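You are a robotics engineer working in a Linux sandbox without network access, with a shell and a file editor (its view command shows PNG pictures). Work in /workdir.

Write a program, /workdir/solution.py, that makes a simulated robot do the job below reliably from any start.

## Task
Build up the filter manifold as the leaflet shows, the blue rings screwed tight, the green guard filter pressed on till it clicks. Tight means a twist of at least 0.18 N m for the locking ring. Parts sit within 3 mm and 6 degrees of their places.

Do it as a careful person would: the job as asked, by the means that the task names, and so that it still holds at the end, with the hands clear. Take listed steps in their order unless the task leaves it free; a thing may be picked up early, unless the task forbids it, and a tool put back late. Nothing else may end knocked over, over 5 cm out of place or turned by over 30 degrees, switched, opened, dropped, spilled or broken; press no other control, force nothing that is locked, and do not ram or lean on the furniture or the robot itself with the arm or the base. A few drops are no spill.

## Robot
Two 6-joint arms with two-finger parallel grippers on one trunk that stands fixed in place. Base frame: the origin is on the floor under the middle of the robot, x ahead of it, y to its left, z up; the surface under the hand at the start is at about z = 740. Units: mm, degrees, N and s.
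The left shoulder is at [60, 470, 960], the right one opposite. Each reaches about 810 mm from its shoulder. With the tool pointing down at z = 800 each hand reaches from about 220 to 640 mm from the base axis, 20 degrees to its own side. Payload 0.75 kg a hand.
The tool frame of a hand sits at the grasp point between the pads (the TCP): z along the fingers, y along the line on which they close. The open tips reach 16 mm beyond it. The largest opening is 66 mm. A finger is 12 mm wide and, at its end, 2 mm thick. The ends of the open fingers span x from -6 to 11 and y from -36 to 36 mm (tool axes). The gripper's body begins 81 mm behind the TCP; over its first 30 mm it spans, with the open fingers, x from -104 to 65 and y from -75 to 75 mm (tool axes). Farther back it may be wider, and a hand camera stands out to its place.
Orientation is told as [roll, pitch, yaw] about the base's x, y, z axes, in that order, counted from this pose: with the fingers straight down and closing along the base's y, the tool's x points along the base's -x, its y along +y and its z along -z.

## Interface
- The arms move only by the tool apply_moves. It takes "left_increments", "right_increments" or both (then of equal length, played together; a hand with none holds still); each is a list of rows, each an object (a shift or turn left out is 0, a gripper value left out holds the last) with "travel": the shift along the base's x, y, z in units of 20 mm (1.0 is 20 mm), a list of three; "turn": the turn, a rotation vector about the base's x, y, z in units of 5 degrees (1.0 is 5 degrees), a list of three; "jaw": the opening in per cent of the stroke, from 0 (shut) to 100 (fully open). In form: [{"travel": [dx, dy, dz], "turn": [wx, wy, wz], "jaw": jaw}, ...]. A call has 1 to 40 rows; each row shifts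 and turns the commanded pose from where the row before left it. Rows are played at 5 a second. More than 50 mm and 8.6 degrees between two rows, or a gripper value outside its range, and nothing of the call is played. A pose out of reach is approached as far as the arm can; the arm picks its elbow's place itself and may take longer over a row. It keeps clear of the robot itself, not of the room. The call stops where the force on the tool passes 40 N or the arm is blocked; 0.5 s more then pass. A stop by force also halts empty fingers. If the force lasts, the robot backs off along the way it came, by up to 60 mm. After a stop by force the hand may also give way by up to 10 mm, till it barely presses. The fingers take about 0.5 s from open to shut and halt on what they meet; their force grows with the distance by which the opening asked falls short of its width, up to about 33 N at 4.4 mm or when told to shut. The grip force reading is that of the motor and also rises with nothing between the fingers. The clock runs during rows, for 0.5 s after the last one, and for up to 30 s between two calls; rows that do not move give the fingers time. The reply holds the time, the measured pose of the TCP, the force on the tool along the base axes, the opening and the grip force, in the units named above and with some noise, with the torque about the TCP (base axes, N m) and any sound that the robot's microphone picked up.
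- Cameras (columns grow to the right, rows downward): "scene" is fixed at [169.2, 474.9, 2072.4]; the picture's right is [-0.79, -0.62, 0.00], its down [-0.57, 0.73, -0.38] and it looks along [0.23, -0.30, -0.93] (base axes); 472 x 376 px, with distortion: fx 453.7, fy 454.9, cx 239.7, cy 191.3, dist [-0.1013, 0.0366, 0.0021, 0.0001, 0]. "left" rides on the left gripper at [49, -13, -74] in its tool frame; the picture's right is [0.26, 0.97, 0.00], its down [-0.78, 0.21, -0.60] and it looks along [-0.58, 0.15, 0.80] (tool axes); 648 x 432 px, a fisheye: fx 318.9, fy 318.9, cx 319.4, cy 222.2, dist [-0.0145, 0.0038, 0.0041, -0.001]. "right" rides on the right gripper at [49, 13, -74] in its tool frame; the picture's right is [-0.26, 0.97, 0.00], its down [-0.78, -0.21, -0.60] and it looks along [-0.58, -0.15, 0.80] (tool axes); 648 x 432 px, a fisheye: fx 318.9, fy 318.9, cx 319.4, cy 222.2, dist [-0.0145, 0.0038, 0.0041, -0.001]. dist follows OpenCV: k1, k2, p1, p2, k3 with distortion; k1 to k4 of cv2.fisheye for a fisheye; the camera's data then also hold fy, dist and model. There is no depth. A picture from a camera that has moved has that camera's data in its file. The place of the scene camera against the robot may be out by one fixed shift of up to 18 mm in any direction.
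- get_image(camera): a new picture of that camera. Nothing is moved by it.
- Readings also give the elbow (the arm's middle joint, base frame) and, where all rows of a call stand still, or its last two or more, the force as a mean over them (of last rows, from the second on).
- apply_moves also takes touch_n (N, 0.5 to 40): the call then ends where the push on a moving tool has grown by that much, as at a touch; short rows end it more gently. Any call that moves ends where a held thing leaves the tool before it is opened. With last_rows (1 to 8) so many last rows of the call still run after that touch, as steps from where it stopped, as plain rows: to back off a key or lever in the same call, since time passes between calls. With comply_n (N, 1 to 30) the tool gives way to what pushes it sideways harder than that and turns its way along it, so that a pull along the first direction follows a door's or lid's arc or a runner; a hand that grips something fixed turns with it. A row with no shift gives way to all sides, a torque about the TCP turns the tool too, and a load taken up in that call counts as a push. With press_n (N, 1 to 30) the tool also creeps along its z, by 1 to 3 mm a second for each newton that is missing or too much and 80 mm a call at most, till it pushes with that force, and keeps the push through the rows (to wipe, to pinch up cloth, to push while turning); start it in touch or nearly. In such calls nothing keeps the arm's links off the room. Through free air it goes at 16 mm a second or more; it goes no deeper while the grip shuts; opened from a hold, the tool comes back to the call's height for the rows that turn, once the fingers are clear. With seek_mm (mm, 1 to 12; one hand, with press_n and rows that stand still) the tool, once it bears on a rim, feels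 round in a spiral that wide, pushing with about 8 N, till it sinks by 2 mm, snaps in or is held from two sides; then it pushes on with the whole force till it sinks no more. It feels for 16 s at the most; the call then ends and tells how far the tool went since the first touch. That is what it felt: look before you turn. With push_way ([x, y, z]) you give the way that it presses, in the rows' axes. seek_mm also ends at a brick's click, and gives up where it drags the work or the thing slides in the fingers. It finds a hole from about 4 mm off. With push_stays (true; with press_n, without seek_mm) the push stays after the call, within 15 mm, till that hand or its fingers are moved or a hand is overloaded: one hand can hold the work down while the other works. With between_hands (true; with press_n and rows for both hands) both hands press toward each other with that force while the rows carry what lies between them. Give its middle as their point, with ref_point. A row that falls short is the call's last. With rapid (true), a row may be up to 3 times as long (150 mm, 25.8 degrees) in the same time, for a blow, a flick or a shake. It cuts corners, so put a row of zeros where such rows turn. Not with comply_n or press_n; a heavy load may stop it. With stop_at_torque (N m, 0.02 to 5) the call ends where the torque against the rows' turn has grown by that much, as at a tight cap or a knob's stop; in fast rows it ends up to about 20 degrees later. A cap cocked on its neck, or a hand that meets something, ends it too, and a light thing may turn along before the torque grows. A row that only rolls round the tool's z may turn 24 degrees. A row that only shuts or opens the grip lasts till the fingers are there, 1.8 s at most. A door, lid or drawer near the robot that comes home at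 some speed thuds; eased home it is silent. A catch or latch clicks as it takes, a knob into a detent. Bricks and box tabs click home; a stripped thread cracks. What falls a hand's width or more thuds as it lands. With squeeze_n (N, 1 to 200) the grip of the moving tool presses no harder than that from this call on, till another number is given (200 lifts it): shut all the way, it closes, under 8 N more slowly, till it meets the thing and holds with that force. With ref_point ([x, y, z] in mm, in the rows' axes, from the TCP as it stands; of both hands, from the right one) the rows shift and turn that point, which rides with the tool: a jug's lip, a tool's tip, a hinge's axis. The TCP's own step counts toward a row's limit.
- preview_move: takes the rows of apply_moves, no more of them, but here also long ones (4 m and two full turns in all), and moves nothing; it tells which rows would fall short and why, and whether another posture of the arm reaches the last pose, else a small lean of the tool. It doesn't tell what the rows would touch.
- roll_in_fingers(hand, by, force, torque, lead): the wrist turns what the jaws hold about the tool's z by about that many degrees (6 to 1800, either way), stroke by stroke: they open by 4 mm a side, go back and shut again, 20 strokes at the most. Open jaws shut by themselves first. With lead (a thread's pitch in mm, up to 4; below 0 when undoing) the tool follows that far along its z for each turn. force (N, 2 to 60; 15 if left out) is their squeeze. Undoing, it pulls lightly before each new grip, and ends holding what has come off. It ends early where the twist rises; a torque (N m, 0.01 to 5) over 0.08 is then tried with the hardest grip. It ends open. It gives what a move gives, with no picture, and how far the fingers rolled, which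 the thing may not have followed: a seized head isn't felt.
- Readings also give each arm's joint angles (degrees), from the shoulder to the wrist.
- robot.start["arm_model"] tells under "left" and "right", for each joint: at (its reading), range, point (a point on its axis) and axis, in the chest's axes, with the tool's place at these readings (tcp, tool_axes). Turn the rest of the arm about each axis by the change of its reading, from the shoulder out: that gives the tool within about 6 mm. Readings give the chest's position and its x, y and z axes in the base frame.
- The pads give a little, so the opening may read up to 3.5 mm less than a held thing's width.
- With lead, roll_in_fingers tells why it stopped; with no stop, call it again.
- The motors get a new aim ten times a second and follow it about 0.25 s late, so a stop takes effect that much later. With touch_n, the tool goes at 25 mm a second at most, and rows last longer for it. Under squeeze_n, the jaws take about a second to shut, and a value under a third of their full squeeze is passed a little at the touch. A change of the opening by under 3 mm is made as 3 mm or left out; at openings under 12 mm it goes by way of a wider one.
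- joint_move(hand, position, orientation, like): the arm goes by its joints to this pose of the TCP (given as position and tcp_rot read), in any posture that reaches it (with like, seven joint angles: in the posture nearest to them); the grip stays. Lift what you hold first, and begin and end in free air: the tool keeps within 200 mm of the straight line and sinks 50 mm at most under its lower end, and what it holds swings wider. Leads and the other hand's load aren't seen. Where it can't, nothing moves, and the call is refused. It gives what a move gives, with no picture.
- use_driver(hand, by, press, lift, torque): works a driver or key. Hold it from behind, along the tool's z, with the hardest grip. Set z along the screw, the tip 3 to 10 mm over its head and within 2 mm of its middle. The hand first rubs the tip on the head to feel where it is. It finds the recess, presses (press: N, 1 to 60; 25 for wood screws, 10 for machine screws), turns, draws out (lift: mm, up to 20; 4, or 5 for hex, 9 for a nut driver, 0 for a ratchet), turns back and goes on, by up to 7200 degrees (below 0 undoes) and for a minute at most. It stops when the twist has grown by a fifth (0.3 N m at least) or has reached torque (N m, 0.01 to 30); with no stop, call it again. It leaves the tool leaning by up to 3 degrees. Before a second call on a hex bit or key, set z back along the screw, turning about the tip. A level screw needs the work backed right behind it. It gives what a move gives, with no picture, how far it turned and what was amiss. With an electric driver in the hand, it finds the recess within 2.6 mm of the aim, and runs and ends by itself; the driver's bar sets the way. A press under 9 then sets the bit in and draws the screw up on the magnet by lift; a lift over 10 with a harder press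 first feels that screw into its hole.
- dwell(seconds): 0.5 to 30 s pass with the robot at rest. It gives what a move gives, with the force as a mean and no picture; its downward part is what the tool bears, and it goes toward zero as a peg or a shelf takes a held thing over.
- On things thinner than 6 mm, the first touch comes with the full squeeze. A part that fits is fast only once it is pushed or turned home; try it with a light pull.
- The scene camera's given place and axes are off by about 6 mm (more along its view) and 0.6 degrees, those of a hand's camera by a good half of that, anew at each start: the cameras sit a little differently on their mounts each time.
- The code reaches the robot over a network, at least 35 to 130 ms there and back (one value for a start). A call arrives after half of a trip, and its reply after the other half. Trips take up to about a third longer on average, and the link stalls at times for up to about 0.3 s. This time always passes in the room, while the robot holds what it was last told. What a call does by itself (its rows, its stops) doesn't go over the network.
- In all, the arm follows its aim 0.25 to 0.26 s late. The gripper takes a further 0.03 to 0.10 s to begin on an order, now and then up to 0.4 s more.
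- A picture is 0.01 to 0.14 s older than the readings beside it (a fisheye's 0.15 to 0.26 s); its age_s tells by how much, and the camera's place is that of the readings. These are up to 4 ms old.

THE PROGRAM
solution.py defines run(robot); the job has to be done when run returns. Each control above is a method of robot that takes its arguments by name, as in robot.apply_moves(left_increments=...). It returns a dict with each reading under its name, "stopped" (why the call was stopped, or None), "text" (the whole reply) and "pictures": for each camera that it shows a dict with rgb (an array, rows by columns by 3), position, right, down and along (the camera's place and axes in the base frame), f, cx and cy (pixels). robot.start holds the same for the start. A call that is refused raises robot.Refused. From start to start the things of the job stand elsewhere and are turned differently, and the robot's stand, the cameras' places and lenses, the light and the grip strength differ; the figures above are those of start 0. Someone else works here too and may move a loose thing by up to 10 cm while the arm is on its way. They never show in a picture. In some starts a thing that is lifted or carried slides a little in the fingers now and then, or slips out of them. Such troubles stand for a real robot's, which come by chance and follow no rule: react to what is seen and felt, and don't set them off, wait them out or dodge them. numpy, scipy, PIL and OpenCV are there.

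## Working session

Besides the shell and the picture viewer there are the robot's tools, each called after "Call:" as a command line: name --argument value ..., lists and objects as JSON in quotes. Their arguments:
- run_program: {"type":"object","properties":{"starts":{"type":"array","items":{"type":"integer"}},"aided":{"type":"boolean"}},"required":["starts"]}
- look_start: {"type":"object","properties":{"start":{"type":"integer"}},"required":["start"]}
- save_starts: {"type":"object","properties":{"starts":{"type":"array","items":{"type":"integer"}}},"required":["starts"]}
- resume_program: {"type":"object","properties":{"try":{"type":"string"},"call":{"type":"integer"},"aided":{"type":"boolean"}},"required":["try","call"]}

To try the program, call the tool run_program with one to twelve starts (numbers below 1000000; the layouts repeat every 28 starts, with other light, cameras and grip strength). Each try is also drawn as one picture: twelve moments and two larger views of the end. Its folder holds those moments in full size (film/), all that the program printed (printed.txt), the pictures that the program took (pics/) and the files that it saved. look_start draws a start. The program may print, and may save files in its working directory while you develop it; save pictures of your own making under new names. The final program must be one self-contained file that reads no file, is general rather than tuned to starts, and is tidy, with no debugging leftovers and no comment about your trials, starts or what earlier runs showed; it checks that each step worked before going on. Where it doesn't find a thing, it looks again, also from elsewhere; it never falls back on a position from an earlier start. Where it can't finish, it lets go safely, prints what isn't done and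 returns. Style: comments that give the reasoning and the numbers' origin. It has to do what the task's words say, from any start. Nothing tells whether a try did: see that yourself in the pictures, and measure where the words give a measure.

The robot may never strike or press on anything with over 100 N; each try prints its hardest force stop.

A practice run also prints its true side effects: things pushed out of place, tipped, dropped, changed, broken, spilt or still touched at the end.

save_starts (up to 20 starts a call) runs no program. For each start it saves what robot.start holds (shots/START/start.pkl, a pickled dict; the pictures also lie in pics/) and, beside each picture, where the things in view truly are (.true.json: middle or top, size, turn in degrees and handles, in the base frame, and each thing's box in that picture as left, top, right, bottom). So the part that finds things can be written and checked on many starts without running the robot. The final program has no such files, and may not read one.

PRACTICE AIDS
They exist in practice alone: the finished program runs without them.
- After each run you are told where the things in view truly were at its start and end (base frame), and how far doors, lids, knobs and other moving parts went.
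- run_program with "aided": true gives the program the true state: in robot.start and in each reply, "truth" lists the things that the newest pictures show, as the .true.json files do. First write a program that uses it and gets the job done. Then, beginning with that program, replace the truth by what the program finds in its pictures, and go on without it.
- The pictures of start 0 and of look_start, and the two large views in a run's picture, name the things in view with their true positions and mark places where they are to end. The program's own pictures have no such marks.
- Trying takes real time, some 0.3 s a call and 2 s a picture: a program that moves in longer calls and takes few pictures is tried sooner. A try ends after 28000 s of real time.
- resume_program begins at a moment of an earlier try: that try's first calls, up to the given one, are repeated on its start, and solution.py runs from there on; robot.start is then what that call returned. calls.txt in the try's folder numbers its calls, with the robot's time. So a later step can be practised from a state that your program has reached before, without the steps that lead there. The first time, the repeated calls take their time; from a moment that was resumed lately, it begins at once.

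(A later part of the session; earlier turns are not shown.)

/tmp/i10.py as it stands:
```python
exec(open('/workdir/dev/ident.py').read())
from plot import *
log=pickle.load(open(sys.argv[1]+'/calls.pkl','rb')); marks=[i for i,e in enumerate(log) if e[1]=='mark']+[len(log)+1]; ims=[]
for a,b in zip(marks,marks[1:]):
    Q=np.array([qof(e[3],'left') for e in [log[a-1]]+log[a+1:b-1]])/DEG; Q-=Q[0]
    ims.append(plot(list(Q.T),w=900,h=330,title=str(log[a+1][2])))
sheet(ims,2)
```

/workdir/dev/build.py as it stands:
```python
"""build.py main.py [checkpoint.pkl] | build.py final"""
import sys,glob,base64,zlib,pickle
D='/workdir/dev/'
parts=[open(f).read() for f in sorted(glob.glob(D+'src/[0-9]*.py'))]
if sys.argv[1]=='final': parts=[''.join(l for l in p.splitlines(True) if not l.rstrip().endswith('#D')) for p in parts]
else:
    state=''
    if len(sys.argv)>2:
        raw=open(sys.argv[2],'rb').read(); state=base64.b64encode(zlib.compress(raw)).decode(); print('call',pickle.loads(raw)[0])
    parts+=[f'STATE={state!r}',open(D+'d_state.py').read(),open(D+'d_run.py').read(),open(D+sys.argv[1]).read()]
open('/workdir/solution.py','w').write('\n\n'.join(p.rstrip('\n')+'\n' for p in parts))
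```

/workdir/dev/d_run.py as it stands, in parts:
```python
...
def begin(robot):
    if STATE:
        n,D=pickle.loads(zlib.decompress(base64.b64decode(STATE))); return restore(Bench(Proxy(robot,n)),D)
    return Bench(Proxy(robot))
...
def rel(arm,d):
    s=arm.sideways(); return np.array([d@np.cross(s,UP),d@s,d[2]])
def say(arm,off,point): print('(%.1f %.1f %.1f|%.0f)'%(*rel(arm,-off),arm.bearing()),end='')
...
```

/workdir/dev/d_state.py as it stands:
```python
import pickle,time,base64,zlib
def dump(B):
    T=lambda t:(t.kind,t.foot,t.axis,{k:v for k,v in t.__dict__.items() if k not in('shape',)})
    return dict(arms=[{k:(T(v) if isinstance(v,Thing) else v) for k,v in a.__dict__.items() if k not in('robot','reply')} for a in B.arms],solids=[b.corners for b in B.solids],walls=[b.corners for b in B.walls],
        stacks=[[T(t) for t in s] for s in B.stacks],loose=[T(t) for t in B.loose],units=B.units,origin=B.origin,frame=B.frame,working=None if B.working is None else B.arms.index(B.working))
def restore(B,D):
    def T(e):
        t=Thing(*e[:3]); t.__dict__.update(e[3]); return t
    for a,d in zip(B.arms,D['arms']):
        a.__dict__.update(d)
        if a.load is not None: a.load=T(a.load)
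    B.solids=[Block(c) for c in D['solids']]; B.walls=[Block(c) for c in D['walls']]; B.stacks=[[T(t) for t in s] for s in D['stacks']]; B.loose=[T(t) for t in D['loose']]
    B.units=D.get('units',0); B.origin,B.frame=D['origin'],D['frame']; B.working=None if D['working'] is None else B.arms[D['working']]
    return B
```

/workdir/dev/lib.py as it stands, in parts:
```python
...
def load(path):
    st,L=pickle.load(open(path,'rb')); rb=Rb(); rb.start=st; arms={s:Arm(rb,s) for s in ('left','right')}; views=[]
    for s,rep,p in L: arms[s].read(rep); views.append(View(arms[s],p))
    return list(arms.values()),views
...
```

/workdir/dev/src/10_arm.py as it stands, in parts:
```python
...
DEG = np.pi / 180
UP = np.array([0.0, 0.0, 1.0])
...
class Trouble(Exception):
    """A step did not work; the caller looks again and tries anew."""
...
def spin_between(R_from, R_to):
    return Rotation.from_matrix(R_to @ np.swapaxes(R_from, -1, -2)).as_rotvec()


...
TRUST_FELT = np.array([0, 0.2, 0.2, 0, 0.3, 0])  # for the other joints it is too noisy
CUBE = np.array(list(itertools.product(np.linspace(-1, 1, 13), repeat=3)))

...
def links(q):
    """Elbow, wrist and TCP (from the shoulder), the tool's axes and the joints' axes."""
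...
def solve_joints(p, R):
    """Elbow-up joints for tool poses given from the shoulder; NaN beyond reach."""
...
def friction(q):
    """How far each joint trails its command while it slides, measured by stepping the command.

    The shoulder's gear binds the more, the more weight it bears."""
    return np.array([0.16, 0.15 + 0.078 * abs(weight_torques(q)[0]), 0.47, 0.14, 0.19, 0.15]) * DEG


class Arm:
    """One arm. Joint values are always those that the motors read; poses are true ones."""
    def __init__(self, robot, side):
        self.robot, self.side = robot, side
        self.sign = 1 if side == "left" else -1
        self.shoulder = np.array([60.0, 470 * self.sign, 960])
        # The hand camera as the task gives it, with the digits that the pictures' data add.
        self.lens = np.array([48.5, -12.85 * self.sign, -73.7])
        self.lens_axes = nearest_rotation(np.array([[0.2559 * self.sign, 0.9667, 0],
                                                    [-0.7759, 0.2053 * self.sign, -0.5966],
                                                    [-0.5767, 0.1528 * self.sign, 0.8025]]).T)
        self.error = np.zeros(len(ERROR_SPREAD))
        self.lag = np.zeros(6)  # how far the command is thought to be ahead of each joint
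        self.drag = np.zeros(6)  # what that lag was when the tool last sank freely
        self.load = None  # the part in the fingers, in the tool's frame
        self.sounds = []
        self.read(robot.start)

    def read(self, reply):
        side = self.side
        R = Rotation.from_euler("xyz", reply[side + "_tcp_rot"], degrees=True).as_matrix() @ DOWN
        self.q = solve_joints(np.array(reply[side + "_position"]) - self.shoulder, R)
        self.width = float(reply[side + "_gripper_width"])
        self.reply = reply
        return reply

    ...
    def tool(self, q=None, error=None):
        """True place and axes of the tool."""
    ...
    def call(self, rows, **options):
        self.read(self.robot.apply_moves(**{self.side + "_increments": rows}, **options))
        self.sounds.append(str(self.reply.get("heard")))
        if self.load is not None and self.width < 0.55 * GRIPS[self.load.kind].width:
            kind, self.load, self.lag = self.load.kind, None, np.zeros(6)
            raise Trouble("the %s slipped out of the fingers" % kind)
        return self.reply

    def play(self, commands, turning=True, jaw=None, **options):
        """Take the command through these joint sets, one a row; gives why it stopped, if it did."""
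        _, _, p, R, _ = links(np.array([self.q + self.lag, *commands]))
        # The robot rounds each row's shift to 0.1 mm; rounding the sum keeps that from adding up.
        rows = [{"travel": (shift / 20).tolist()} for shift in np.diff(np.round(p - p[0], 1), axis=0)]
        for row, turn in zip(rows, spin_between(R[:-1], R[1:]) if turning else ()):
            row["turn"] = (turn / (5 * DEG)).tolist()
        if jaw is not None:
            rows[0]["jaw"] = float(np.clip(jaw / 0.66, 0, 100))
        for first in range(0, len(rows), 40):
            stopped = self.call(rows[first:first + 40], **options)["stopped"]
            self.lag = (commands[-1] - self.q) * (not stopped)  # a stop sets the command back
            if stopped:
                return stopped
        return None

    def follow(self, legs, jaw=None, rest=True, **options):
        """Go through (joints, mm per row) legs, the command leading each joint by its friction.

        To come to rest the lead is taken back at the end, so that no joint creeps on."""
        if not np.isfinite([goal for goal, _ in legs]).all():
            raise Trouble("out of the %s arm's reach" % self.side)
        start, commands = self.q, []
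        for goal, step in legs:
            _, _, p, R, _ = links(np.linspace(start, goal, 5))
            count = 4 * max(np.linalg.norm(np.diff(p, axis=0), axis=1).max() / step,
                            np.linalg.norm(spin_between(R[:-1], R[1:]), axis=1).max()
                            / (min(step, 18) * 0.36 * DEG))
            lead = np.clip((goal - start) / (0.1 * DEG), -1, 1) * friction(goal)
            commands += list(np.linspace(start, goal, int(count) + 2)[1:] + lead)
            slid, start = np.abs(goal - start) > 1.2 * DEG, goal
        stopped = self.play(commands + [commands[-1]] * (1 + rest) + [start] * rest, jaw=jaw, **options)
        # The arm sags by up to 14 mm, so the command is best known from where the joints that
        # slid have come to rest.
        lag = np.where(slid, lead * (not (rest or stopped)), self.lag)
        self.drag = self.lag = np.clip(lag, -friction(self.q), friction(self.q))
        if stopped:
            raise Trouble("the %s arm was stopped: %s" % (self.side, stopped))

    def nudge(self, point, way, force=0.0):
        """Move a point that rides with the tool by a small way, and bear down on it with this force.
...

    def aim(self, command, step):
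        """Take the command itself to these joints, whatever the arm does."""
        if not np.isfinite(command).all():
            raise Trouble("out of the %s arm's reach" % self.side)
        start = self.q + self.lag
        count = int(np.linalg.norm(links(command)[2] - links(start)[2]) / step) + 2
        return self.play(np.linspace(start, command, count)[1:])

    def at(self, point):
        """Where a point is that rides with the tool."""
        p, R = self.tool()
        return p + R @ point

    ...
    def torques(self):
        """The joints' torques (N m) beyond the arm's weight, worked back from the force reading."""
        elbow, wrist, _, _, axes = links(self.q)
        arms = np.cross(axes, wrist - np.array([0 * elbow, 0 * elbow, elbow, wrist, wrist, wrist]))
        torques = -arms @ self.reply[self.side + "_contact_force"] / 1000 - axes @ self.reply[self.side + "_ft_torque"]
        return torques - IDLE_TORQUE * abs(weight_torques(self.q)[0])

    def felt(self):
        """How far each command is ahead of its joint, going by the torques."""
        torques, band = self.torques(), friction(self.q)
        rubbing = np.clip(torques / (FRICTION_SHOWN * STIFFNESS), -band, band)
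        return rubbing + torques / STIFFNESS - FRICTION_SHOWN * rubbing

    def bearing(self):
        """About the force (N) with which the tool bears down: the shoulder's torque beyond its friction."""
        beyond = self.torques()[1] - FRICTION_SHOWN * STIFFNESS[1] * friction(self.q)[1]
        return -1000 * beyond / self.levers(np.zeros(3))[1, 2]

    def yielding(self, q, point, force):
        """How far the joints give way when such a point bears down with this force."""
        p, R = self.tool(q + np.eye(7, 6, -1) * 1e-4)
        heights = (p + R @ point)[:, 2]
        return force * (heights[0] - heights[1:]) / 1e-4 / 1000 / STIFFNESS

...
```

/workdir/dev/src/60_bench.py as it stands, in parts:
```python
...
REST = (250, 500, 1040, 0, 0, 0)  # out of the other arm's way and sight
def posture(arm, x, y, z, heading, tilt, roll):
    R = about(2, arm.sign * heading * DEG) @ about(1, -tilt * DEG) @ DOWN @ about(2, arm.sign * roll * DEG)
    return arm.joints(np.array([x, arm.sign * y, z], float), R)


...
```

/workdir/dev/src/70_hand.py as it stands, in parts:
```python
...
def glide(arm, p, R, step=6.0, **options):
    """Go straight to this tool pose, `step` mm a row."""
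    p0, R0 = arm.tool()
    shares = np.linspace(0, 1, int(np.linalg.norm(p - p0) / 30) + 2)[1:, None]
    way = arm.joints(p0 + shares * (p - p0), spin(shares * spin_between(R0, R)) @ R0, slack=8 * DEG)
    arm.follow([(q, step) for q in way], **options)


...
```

Call:
run_program --starts '[36]'

```text
start 36: the program ran to its end; ended at 154 s after 151 calls; force stops 0; side effects: none; picture: runs/038_start36/film.png
truly, at the start (base frame, mm): rubber bung middle [443.0, 118.0, 754.0], turned 135.0 degrees; filter head middle [650.0, 291.0, 773.0], turned 32.0 degrees; frit disc middle [264.0, 165.0, 757.0], turned -90.0 degrees; filter funnel middle [452.0, -289.0, 771.0], turned -91.0 degrees; funnel lid middle [330.0, -142.0, 752.0], turned 168.0 degrees; rubber bung middle [641.0, 342.0, 754.0], turned 31.0 degrees; filter head middle [413.0, 334.0, 773.0], turned -127.0 degrees; frit disc middle [264.0, 95.0, 757.0], turned -90.0 degrees; filter funnel middle [359.0, -258.0, 771.0], turned 20.0 degrees; funnel lid middle [261.0, -61.0, 752.0], turned 35.0 degrees; rubber bung middle [469.0, 16.0, 754.0], turned -139.0 degrees; filter head middle [541.0, 4.0, 773.0], turned 162.0 degrees; frit disc middle [265.0, 25.0, 757.0], turned -90.0 degrees; filter funnel middle [489.0, -173.0, 771.0], turned -157.0 degrees; funnel lid middle [275.0, -327.0, 752.0], turned 113.0 degrees; locking ring middle [285.0, 375.0, 748.0], turned 56.0 degrees
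truly, at the end (base frame, mm): rubber bung middle [443.0, 118.0, 754.0], turned 135.0 degrees; filter head middle [650.0, 291.0, 773.0], turned 32.0 degrees; frit disc middle [264.0, 165.0, 757.0], turned -90.0 degrees; filter funnel middle [452.0, -289.0, 771.0], turned -91.0 degrees; funnel lid middle [330.0, -142.0, 752.0], turned 168.0 degrees; rubber bung middle [641.0, 342.0, 754.0], turned 31.0 degrees; filter head middle [413.0, 334.0, 773.0], turned -127.0 degrees; frit disc middle [264.0, 95.0, 757.0], turned -90.0 degrees; filter funnel middle [359.0, -258.0, 771.0], turned 20.0 degrees; funnel lid middle [261.0, -61.0, 752.0], turned 35.0 degrees; rubber bung middle [469.0, 16.0, 754.0], turned -139.0 degrees; filter head middle [541.0, 4.0, 773.0], turned 162.0 degrees; frit disc middle [265.0, 25.0, 757.0], turned -90.0 degrees; filter funnel middle [489.0, -173.0, 771.0], turned -157.0 degrees; funnel lid middle [275.0, -327.0, 752.0], turned 113.0 degrees; locking ring middle [285.0, 375.0, 748.0], turned 56.0 degrees
```

```bash
cd /workdir; OMP_NUM_THREADS=1 python3 /tmp/i10.py runs/038_start36
```

```text
(no output)
```

View /tmp/a.png

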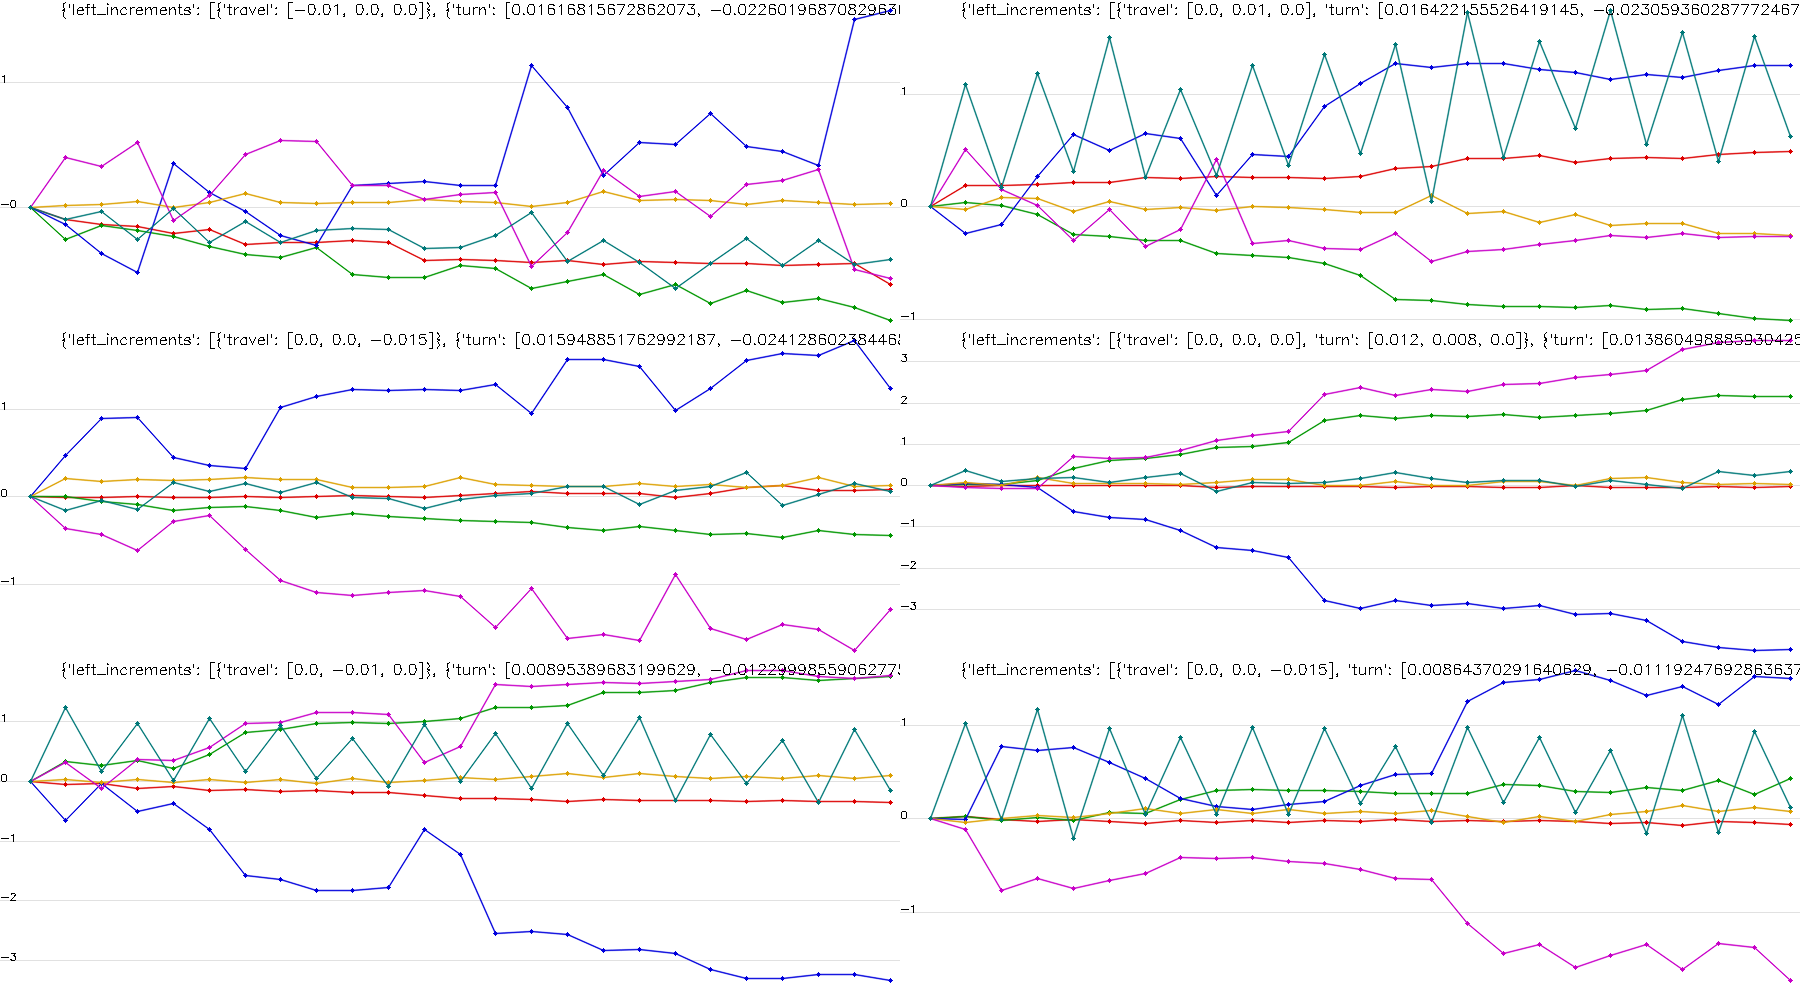

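```bash
cd /workdir
python3 - <<'E'
s=open('dev/src/10_arm.py').read()
a=s.index('    def play(self'); b=s.index('    def aim(self')
s=s[:a]+'''    def play(self, commands, turning=True, jaw=None, **options):
        """Take the command through these joint sets, one a row; gives why it stopped, if it did."""
        if not np.isfinite(commands).all():
            raise Trouble("out of the %s arm's reach" % self.side)
        way = [self.q + self.lag]
        for command in commands:  # a row may shift by 50 mm and turn by 8.6 degrees at most
            _, _, p, R, _ = links(np.array([way[-1], command]))
            count = max(np.linalg.norm(p[1] - p[0]) / 46, np.linalg.norm(spin_between(*R)) / (8 * DEG))
            way += list(np.linspace(way[-1], command, int(count) + 2)[1:])
        _, _, p, R, _ = links(np.array(way))
        # The robot rounds each row's shift to 0.1 mm; rounding the sum keeps that from adding up.
        rows = [{"travel": (shift / 20).tolist()} for shift in np.diff(np.round(p - p[0], 1), axis=0)]
        for row, turn in zip(rows, spin_between(R[:-1], R[1:]) if turning else ()):
            row["turn"] = (turn / (5 * DEG)).tolist()
        if jaw is not None:
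            rows[0]["jaw"] = float(np.clip(jaw / 0.66, 0, 100))
        for first in range(0, len(rows), 40):
            self.lag = np.zeros(6)  # a stop or a slip sets the command back to where the arm is
            stopped = self.call(rows[first:first + 40], **options)["stopped"]
            if stopped:
                return stopped
        self.lag = commands[-1] - self.q
        return None

    def follow(self, legs, jaw=None, rest=True, **options):
        """Go through (joints, mm per row) legs, the command leading each joint by its friction.

        To come to rest the lead is taken back at the end, so that no joint creeps on."""
        if not np.isfinite([goal for goal, _ in legs]).all():
            raise Trouble("out of the %s arm's reach" % self.side)
        start, commands = self.q, []
        for goal, step in legs:
            _, _, p, R, _ = links(np.linspace(start, goal, 5))
            count = 4 * max(np.linalg.norm(np.diff(p, axis=0), axis=1).max() / step,
                            np.linalg.norm(spin_between(R[:-1], R[1:]), axis=1).max()
                            / (min(step, 18) * 0.36 * DEG))
            # The command's jitter does the last quarter of it.
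            lead = 0.75 * np.clip((goal - start) / (0.3 * DEG), -1, 1) * friction(goal)
            commands += list(np.linspace(start, goal, int(count) + 2)[1:] + lead)
            slid, start = np.abs(goal - start) > 1.2 * DEG, goal
        stopped = self.play(commands + [commands[-1]] * (1 + rest) + [start] * rest, jaw=jaw, **options)
        if stopped:
            raise Trouble("the %s arm was stopped: %s" % (self.side, stopped))
        # The arm's sag changes on the way, so the command is now best known from where the
        # joints that slid have come to rest, and from the torques.
        self.lag = np.clip(np.where(slid, lead * (not rest), self.lag), -friction(self.q), friction(self.q))
        self.lag += 2.5 * TRUST_FELT * (self.felt() - self.lag)

    def nudge(self, point, way, force=0.0):
        """Move a point that rides with the tool by a short way, and bear down on it with this force.

        A joint only slides once its command is more than its friction away, and till then the
        others move the tool astray. So the shift of the command is chosen by what all the joints
        will make of it. It is not turned, which would more than double its jitter."""
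        levers, band, was = self.levers(point), friction(self.q), self.q
        _, _, (here, p), (axes, R), _ = links(np.array([self.q, self.q + self.lag]))
        ahead = solve_joints(p + way + np.eye(4, 3, -1), R)
        wanted, per_mm = solve_joints(here + way, axes) - self.q, ahead[1:] - ahead[0]
        if not np.isfinite(per_mm + wanted).all():
            raise Trouble("out of the %s arm's reach" % self.side)
        slack = ahead[0] - self.q - self.yielding(self.q, point, force)
        jitter, best = JITTER[:, :3] @ per_mm + JITTER[:, 3:] * band, (wanted - slack)[:3]
        for size in (2.0, 0.5, 0.12):
            shifts = (best + size * DEG * CUBE) @ np.linalg.inv(per_mm[:, :3])
            pull = slack + (shifts @ per_mm)[:, None] + jitter
            slides = pull - 0.96 * np.clip(pull, -band, band)  # within its friction a joint creeps by 4 %
            misses = ((slides - wanted) @ levers * (1, 1, 0.5)) ** 2
            choice = shifts[(misses.sum(2).mean(1) + 0.002 * (shifts ** 2).sum(1)).argmin()]
            best = choice @ per_mm[:, :3]
        count = int(np.linalg.norm(way) / 8 + np.linalg.norm(choice) / 16) + 1
        stopped = self.play(solve_joints(p + np.linspace(0, way + choice, count + 1)[1:], R), turning=False)
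        if stopped:
            raise Trouble("the %s arm was stopped: %s" % (self.side, stopped))
        if self.bearing() < 2:  # the tool is free, so the joints that slid trail by just their friction
            edge = np.where(np.abs(self.q - was) > 0.2 * DEG, np.sign(self.q - was) * band,
                            np.clip(self.lag, -band, band))
            self.lag += 0.5 * (edge - self.lag)
        self.lag += TRUST_FELT * (self.felt() - self.lag)

'''+s[b:]
s=s.replace("CUBE = np.array(list(itertools.product(np.linspace(-1, 1, 13), repeat=3)))","""CUBE = np.array(list(itertools.product(np.linspace(-1, 1, 11), repeat=3)))
# Samples of the chance errors in a step: the command is rounded (0.4 mm), and friction varies.
JITTER = np.linalg.qr(np.random.default_rng(0).normal(size=(9, 9)))[0] * 3 * np.r_[[0.4] * 3, [0.12] * 6]
JITTER = np.vstack([JITTER, -JITTER])""")
s=s.replace('''        if not np.isfinite(command).all():
            raise Trouble("out of the %s arm's reach" % self.side)
        start = self.q + self.lag
        count = int(np.linalg.norm(links(command)[2] - links(start)[2]) / step) + 2
''','''        start = self.q + self.lag
        count = int(np.nan_to_num(np.linalg.norm(links(command)[2] - links(start)[2])) / step) + 2
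''')
s=s.replace("        self.drag = np.zeros(6)  # what that lag was when the tool last sank freely\n","")
s=s.replace("kind, self.load, self.lag = self.load.kind, None, np.zeros(6)","kind, self.load = self.load.kind, None")
open('dev/src/10_arm.py','w').write(s)
E
cat > dev/t_id.py <<'E'
def run(robot):
    B=begin(robot); rng=np.random.default_rng(int(robot.start['left_position'][0]*10))
    L,Rr=B.arms; Rr.follow([(posture(Rr,*REST),45)]); P=np.array([3,0,55.]); S=[]
    try:
      for arm,poses in ((L,[(390,0,915,-50,7,0),(390,195,915,-30,0,60),(540,45,915,-40,25,0)]),(Rr,[(440,60,915,-40,10,-40)])):
        for pose in poses:
            q=posture(arm,*pose)
            if not np.isfinite(q).all(): print('skip',pose); continue
            arm.follow([(q,40)]); p,R=arm.tool(q); print('POSE',pose)
            for k in range(7):
                glide(arm,p,R,10); goal=p+R@P-UP*34+rng.normal(size=3)*2
                glide(arm,goal+UP*16-R@P,R,5,rest=False); e0=rel(arm,arm.at(P)-goal)
                for n in range(10):
                    off=goal-arm.at(P); say(arm,off,P); ok=np.linalg.norm(off[:2])<.8
                    if ok and off[2]>-1.5: break
                    arm.nudge(P,np.r_[.9*off[:2],.75*off[2] if ok else .7*(off[2]+1.5)])
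                print(' >',end=''); e=[]
                for m in (4,8):
                    goal=goal-UP*m; off=goal-arm.at(P); arm.nudge(P,off*(.8,.8,1)); say(arm,goal-arm.at(P),P); e+=list(rel(arm,arm.at(P)-goal))
                print(); S.append([n,*e0,*e])
        arm.follow([(posture(arm,*REST),45)])
    finally:
        pickle.dump(B.robot.log,open('calls.pkl','wb'))
    print(' '*2500); np.set_printoptions(precision=2); S=np.reshape(S,(4,7,-1)); print(S.mean(1)); print(S.std(1))
E
python3 dev/build.py t_id.py
```

```text
(no output)
```

Call:
run_program --starts '[36]'

```text
start 36: the program ran to its end; ended at 294 s after 259 calls; force stops 0; side effects: none; picture: runs/039_start36/film.png
truly, at the start (base frame, mm): rubber bung middle [443.0, 118.0, 754.0], turned 135.0 degrees; filter head middle [650.0, 291.0, 773.0], turned 32.0 degrees; frit disc middle [264.0, 165.0, 757.0], turned -90.0 degrees; filter funnel middle [452.0, -289.0, 771.0], turned -91.0 degrees; funnel lid middle [330.0, -142.0, 752.0], turned 168.0 degrees; rubber bung middle [641.0, 342.0, 754.0], turned 31.0 degrees; filter head middle [413.0, 334.0, 773.0], turned -127.0 degrees; frit disc middle [264.0, 95.0, 757.0], turned -90.0 degrees; filter funnel middle [359.0, -258.0, 771.0], turned 20.0 degrees; funnel lid middle [261.0, -61.0, 752.0], turned 35.0 degrees; rubber bung middle [469.0, 16.0, 754.0], turned -139.0 degrees; filter head middle [541.0, 4.0, 773.0], turned 162.0 degrees; frit disc middle [265.0, 25.0, 757.0], turned -90.0 degrees; filter funnel middle [489.0, -173.0, 771.0], turned -157.0 degrees; funnel lid middle [275.0, -327.0, 752.0], turned 113.0 degrees; locking ring middle [285.0, 375.0, 748.0], turned 56.0 degrees
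truly, at the end (base frame, mm): rubber bung middle [443.0, 118.0, 754.0], turned 135.0 degrees; filter head middle [650.0, 291.0, 773.0], turned 32.0 degrees; frit disc middle [264.0, 165.0, 757.0], turned -90.0 degrees; filter funnel middle [452.0, -289.0, 771.0], turned -91.0 degrees; funnel lid middle [330.0, -142.0, 752.0], turned 168.0 degrees; rubber bung middle [641.0, 342.0, 754.0], turned 31.0 degrees; filter head middle [413.0, 334.0, 773.0], turned -127.0 degrees; frit disc middle [264.0, 95.0, 757.0], turned -90.0 degrees; filter funnel middle [359.0, -258.0, 771.0], turned 20.0 degrees; funnel lid middle [261.0, -61.0, 752.0], turned 35.0 degrees; rubber bung middle [469.0, 16.0, 754.0], turned -139.0 degrees; filter head middle [541.0, 4.0, 773.0], turned 162.0 degrees; frit disc middle [265.0, 25.0, 757.0], turned -90.0 degrees; filter funnel middle [489.0, -173.0, 771.0], turned -157.0 degrees; funnel lid middle [275.0, -327.0, 752.0], turned 113.0 degrees; locking ring middle [285.0, 375.0, 748.0], turned 56.0 degrees
                                                                                                                                                                                                                                                                                                                                                                                                                                                                                                                                                                                                                                                                                                                                                                                                                                                                                                                                                                                                                                                                                                                                                                                                                                                                                                                                                                                                 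                                                                                                                                                                                                                                                                                                                                                                                                                                                                                                                                                                                                                                                                                                                
[[ 5.29 -1.31  0.04 13.39 -0.16  0.09  0.13 -0.16 -0.08  0.09]
 [ 4.86  0.14 -0.21 17.81  0.18  0.    0.08 -0.24  0.17  0.68]
 [ 4.86 -1.8  -0.28 14.19 -0.4   0.02 -0.39 -0.65  0.34 -1.29]
 [ 4.86 -1.72 -0.09 14.89  0.24 -0.02  0.92 -0.77 -0.09  0.02]]
[[2.19 1.28 0.82 2.12 1.73 0.24 1.94 0.44 0.21 0.95]
 [1.81 0.94 0.7  0.82 1.01 0.29 0.69 0.6  0.19 0.41]
 [2.23 1.12 1.25 2.76 0.55 0.57 1.18 1.53 0.49 2.46]
 [1.73 1.29 1.2  2.78 0.54 0.24 0.7  1.22 0.23 1.95]]
```

```bash
cd /workdir; cat runs/039_start36/printed.txt | sed 's/  *$//' | head -32
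```

```text
POSE (390, 0, 915, -50, 7, 0)
(-2.3 0.7 9.9|-9)(-1.2 -0.2 5.1|-7)(-1.6 -0.4 1.5|-7)(0.3 -0.4 1.7|-3)(0.2 -0.3 1.7|-4)(-0.2 -0.4 0.7|-5) >(-1.5 -0.2 -1.5|-5)(-0.1 -0.4 0.5|-2)
(0.1 -1.5 15.2|-4)(-2.2 -1.4 1.9|-5)(-0.2 -1.3 2.2|-2)(-0.4 -0.4 2.0|-2)(-0.4 -0.1 1.9|1)(0.0 -0.1 1.9|-1)(0.1 0.0 1.8|-0)(0.1 0.0 1.8|0)(-0.0 0.2 1.9|-0)(-0.0 0.0 0.6|0) >(1.8 -0.0 1.8|0)(-0.0 0.1 -0.5|-1)
(-2.6 0.2 14.4|-9)(-0.9 0.1 5.5|-6)(-0.4 0.2 3.0|-3)(-0.8 0.2 -0.1|-4)(0.4 0.1 0.1|-2) >(-0.2 0.1 1.1|-2)(-0.6 0.0 0.3|-1)
(1.1 0.7 14.4|-0)(-1.0 0.6 4.2|-2)(-0.3 0.6 2.8|-0)(-0.2 0.5 0.2|-0) >(-2.8 0.6 -3.2|-2)(-0.5 0.2 1.7|-0)
(-1.8 0.8 11.7|-9)(-2.6 0.7 0.5|-7)(-0.3 0.9 0.9|-3)(-0.2 0.4 1.1|-3) >(0.2 0.0 1.5|-4)(-0.2 0.0 -0.1|-2)
(-1.7 -0.8 11.8|-1)(0.4 -0.2 6.5|0)(1.0 -0.3 3.6|-0)(-0.5 -0.3 3.1|-2)(0.7 -0.2 1.6|-1)(0.6 -0.2 1.3|-0) >(-1.1 -0.1 -1.2|-1)(0.8 -0.2 0.3|-0)
(-1.9 0.2 16.4|0)(-1.1 0.4 4.5|-0)(0.8 0.1 2.6|-0)(-1.0 0.2 0.1|-5)(-1.2 0.2 -0.1|-3)(-0.2 0.2 2.0|-1)(-0.1 0.2 2.1|-1)(0.5 0.1 2.0|-0)(0.1 0.1 1.3|-2) >(2.5 0.2 2.5|1)(-0.5 -0.3 -1.6|-4)
POSE (390, 195, 915, -30, 0, 60)
(1.3 -0.7 18.9|0)(-0.8 -0.9 7.2|-0)(-0.1 -0.7 3.6|-1)(-0.8 -0.8 1.0|-0)(0.8 -0.9 1.3|0)(-0.5 -0.9 1.4|-2)(-0.1 -0.9 1.4|-2)(-0.1 0.5 1.5|-3) >(1.0 0.3 0.6|-0)(-0.9 0.3 0.2|-1)
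(0.8 0.6 18.7|-0)(-1.1 0.1 4.9|-0)(-0.5 -0.1 1.4|-0) >(0.3 -0.1 0.1|-0)(0.5 -0.1 0.8|-1)
(0.5 -1.4 18.1|-1)(-0.9 -1.0 5.7|-1)(-0.6 -0.3 1.5|-0)(-0.1 -0.1 -1.2|1) >(-0.4 -0.3 -0.3|1)(-0.0 -0.1 1.2|-0)
(-1.8 0.5 18.0|-0)(0.9 0.4 7.9|-0)(-2.3 0.2 1.2|-2)(0.4 0.1 2.0|1)(0.9 0.4 0.6|-1)(-0.5 0.3 0.9|-3) >(0.6 0.4 1.5|-1)(-0.1 0.2 0.6|-0)
(0.5 0.5 17.8|1)(-1.3 0.2 3.6|-0)(-0.2 0.3 2.5|-0)(-1.0 0.2 0.7|-2)(0.7 0.2 2.3|0)(1.0 0.3 0.5|0)(0.5 0.3 0.7|-4) >(-0.5 0.2 -0.7|-1)(0.5 0.5 0.6|-0)
(-0.5 -0.5 16.8|-1)(-0.5 -0.7 4.5|-1)(-1.4 -0.6 0.6|1)(2.3 -0.4 2.6|-1)(1.4 -0.3 2.7|-3)(0.6 -0.4 2.6|-4)(-1.5 -0.4 -0.1|-5)(-0.1 -0.4 -0.6|-3) >(1.9 -0.4 -0.1|-1)(-1.2 0.2 0.2|-2)
(0.2 -0.5 16.5|-1)(-1.0 0.1 3.2|-0)(0.8 -0.1 2.3|-1)(0.3 -0.1 2.4|-1)(0.4 -0.1 1.3|-2) >(-1.4 -0.0 -0.5|-1)(-0.6 0.2 1.3|-0)
POSE (540, 45, 915, -40, 25, 0)
(-0.8 -0.2 16.4|-8)(-1.9 -0.3 2.1|-7)(-0.6 -0.2 3.0|-3)(-1.5 -0.3 -0.8|-5)(-0.5 -0.2 -0.8|-4) >(-0.8 -0.4 -0.5|-4)(-2.5 -0.5 -3.3|-2)
(-2.2 -1.8 8.7|-7)(-0.8 0.1 3.9|-4)(0.1 0.1 1.6|-3)(0.2 0.1 1.6|-2)(0.2 0.1 1.5|-3) >(0.1 0.7 0.6|-2)(1.0 1.2 1.0|-0)
(-0.4 -1.8 17.6|-0)(1.8 -0.3 6.7|0)(-0.6 -0.3 0.3|-6) >(-1.0 -0.9 -2.6|-5)(-2.6 0.4 -4.8|-4)
(-2.9 0.7 12.4|-8)(-2.0 -0.0 3.5|-5)(0.3 -0.8 5.9|1)(-0.5 -0.8 1.2|-3)(-0.6 -0.7 1.1|-1)(-0.3 0.6 1.1|-1) >(0.6 0.6 1.3|-1)(0.4 0.5 0.7|1)
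(-2.5 0.9 14.6|-0)(0.3 1.0 7.4|0)(0.9 -0.1 4.3|-0)(-0.2 -0.0 1.5|-3) >(-0.1 -0.1 0.3|-3)(-2.0 -0.1 -3.7|-2)
(-0.5 1.5 16.0|-2)(-0.9 1.1 6.0|-1)(-0.8 1.4 3.1|-0)(-0.9 1.1 1.1|-1)(1.4 -0.4 3.0|-0)(0.1 -1.3 2.6|-4)(-0.0 -0.2 2.7|-3)(-0.6 -0.1 0.7|-3) >(-0.8 -0.3 -0.6|-2)(0.4 0.5 -0.8|-1)
(-3.3 -1.3 13.7|-1)(0.6 -1.0 4.8|-1)(0.6 -1.0 4.2|-2)(-0.0 0.2 2.3|-2)(-0.1 0.4 2.2|-1)(0.9 0.3 2.2|-0)(0.3 0.3 1.9|-2)(0.2 0.5 1.8|-2)(0.2 0.5 1.8|-0)(0.3 0.5 1.8|-1) >(-0.7 0.6 -1.2|-2)(0.9 0.4 1.9|0)
POSE (440, 60, 915, -40, 10, -40)
(-2.5 0.6 10.1|-8)(-2.5 -0.2 2.3|-5)(-2.1 -0.0 -0.0|-5)(-0.2 -0.1 0.5|-1) >(-0.6 -0.2 -0.5|-2)(0.5 -0.2 2.1|0)
(-1.2 -1.3 13.2|-8)(-1.2 -0.4 5.1|-5)(0.2 0.9 3.0|-3)(0.0 1.0 2.5|-3)(-0.2 0.8 2.2|-4)(-0.2 0.6 2.2|-2)(0.5 0.5 1.6|-0)(0.5 0.2 1.5|-3) >(0.4 -0.2 1.6|-2)(-1.0 -0.3 -0.3|-0)
(-4.4 -1.2 12.8|-3)(-0.3 0.5 6.4|0)(1.1 0.6 2.5|-0)(-0.5 0.6 2.1|-1)(0.9 0.5 2.3|-0)(-0.3 0.5 1.9|-1)(0.5 0.4 1.5|0)(0.4 0.7 1.2|-0) >(1.2 0.4 1.3|0)(-0.7 0.3 0.7|-1)
(-1.7 1.6 17.1|-1)(0.1 0.6 5.7|-0)(-0.2 0.0 2.0|-4)(0.5 -0.0 0.8|-0) >(0.5 0.3 1.6|-0)(0.6 0.2 0.2|-0)
(-1.6 1.4 15.0|-4)(-1.0 0.5 7.0|-2)(0.0 0.3 5.7|-0)(0.9 0.2 2.7|-0)(0.6 0.0 2.5|-1)(0.3 -0.1 1.5|0)(0.3 -0.1 1.3|-0) >(0.3 -0.1 0.3|0)(-0.2 -0.3 0.5|-1)
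(-0.4 -1.3 18.8|-1)(-1.4 -0.2 5.1|-0)(-0.2 -0.0 1.6|0)(-0.5 -0.1 1.3|-3) >(-0.2 -0.0 1.0|0)(-1.2 -0.0 1.4|-0)
(-0.4 -0.4 17.1|0)(1.2 -0.5 4.6|-0)(1.4 -0.3 3.8|-4)(0.2 -0.1 3.5|-6)(0.2 -0.3 1.8|-4)(-0.1 -0.2 0.7|-4) >(0.1 -0.3 1.1|-3)(-3.3 -0.3 -4.4|-2)
```

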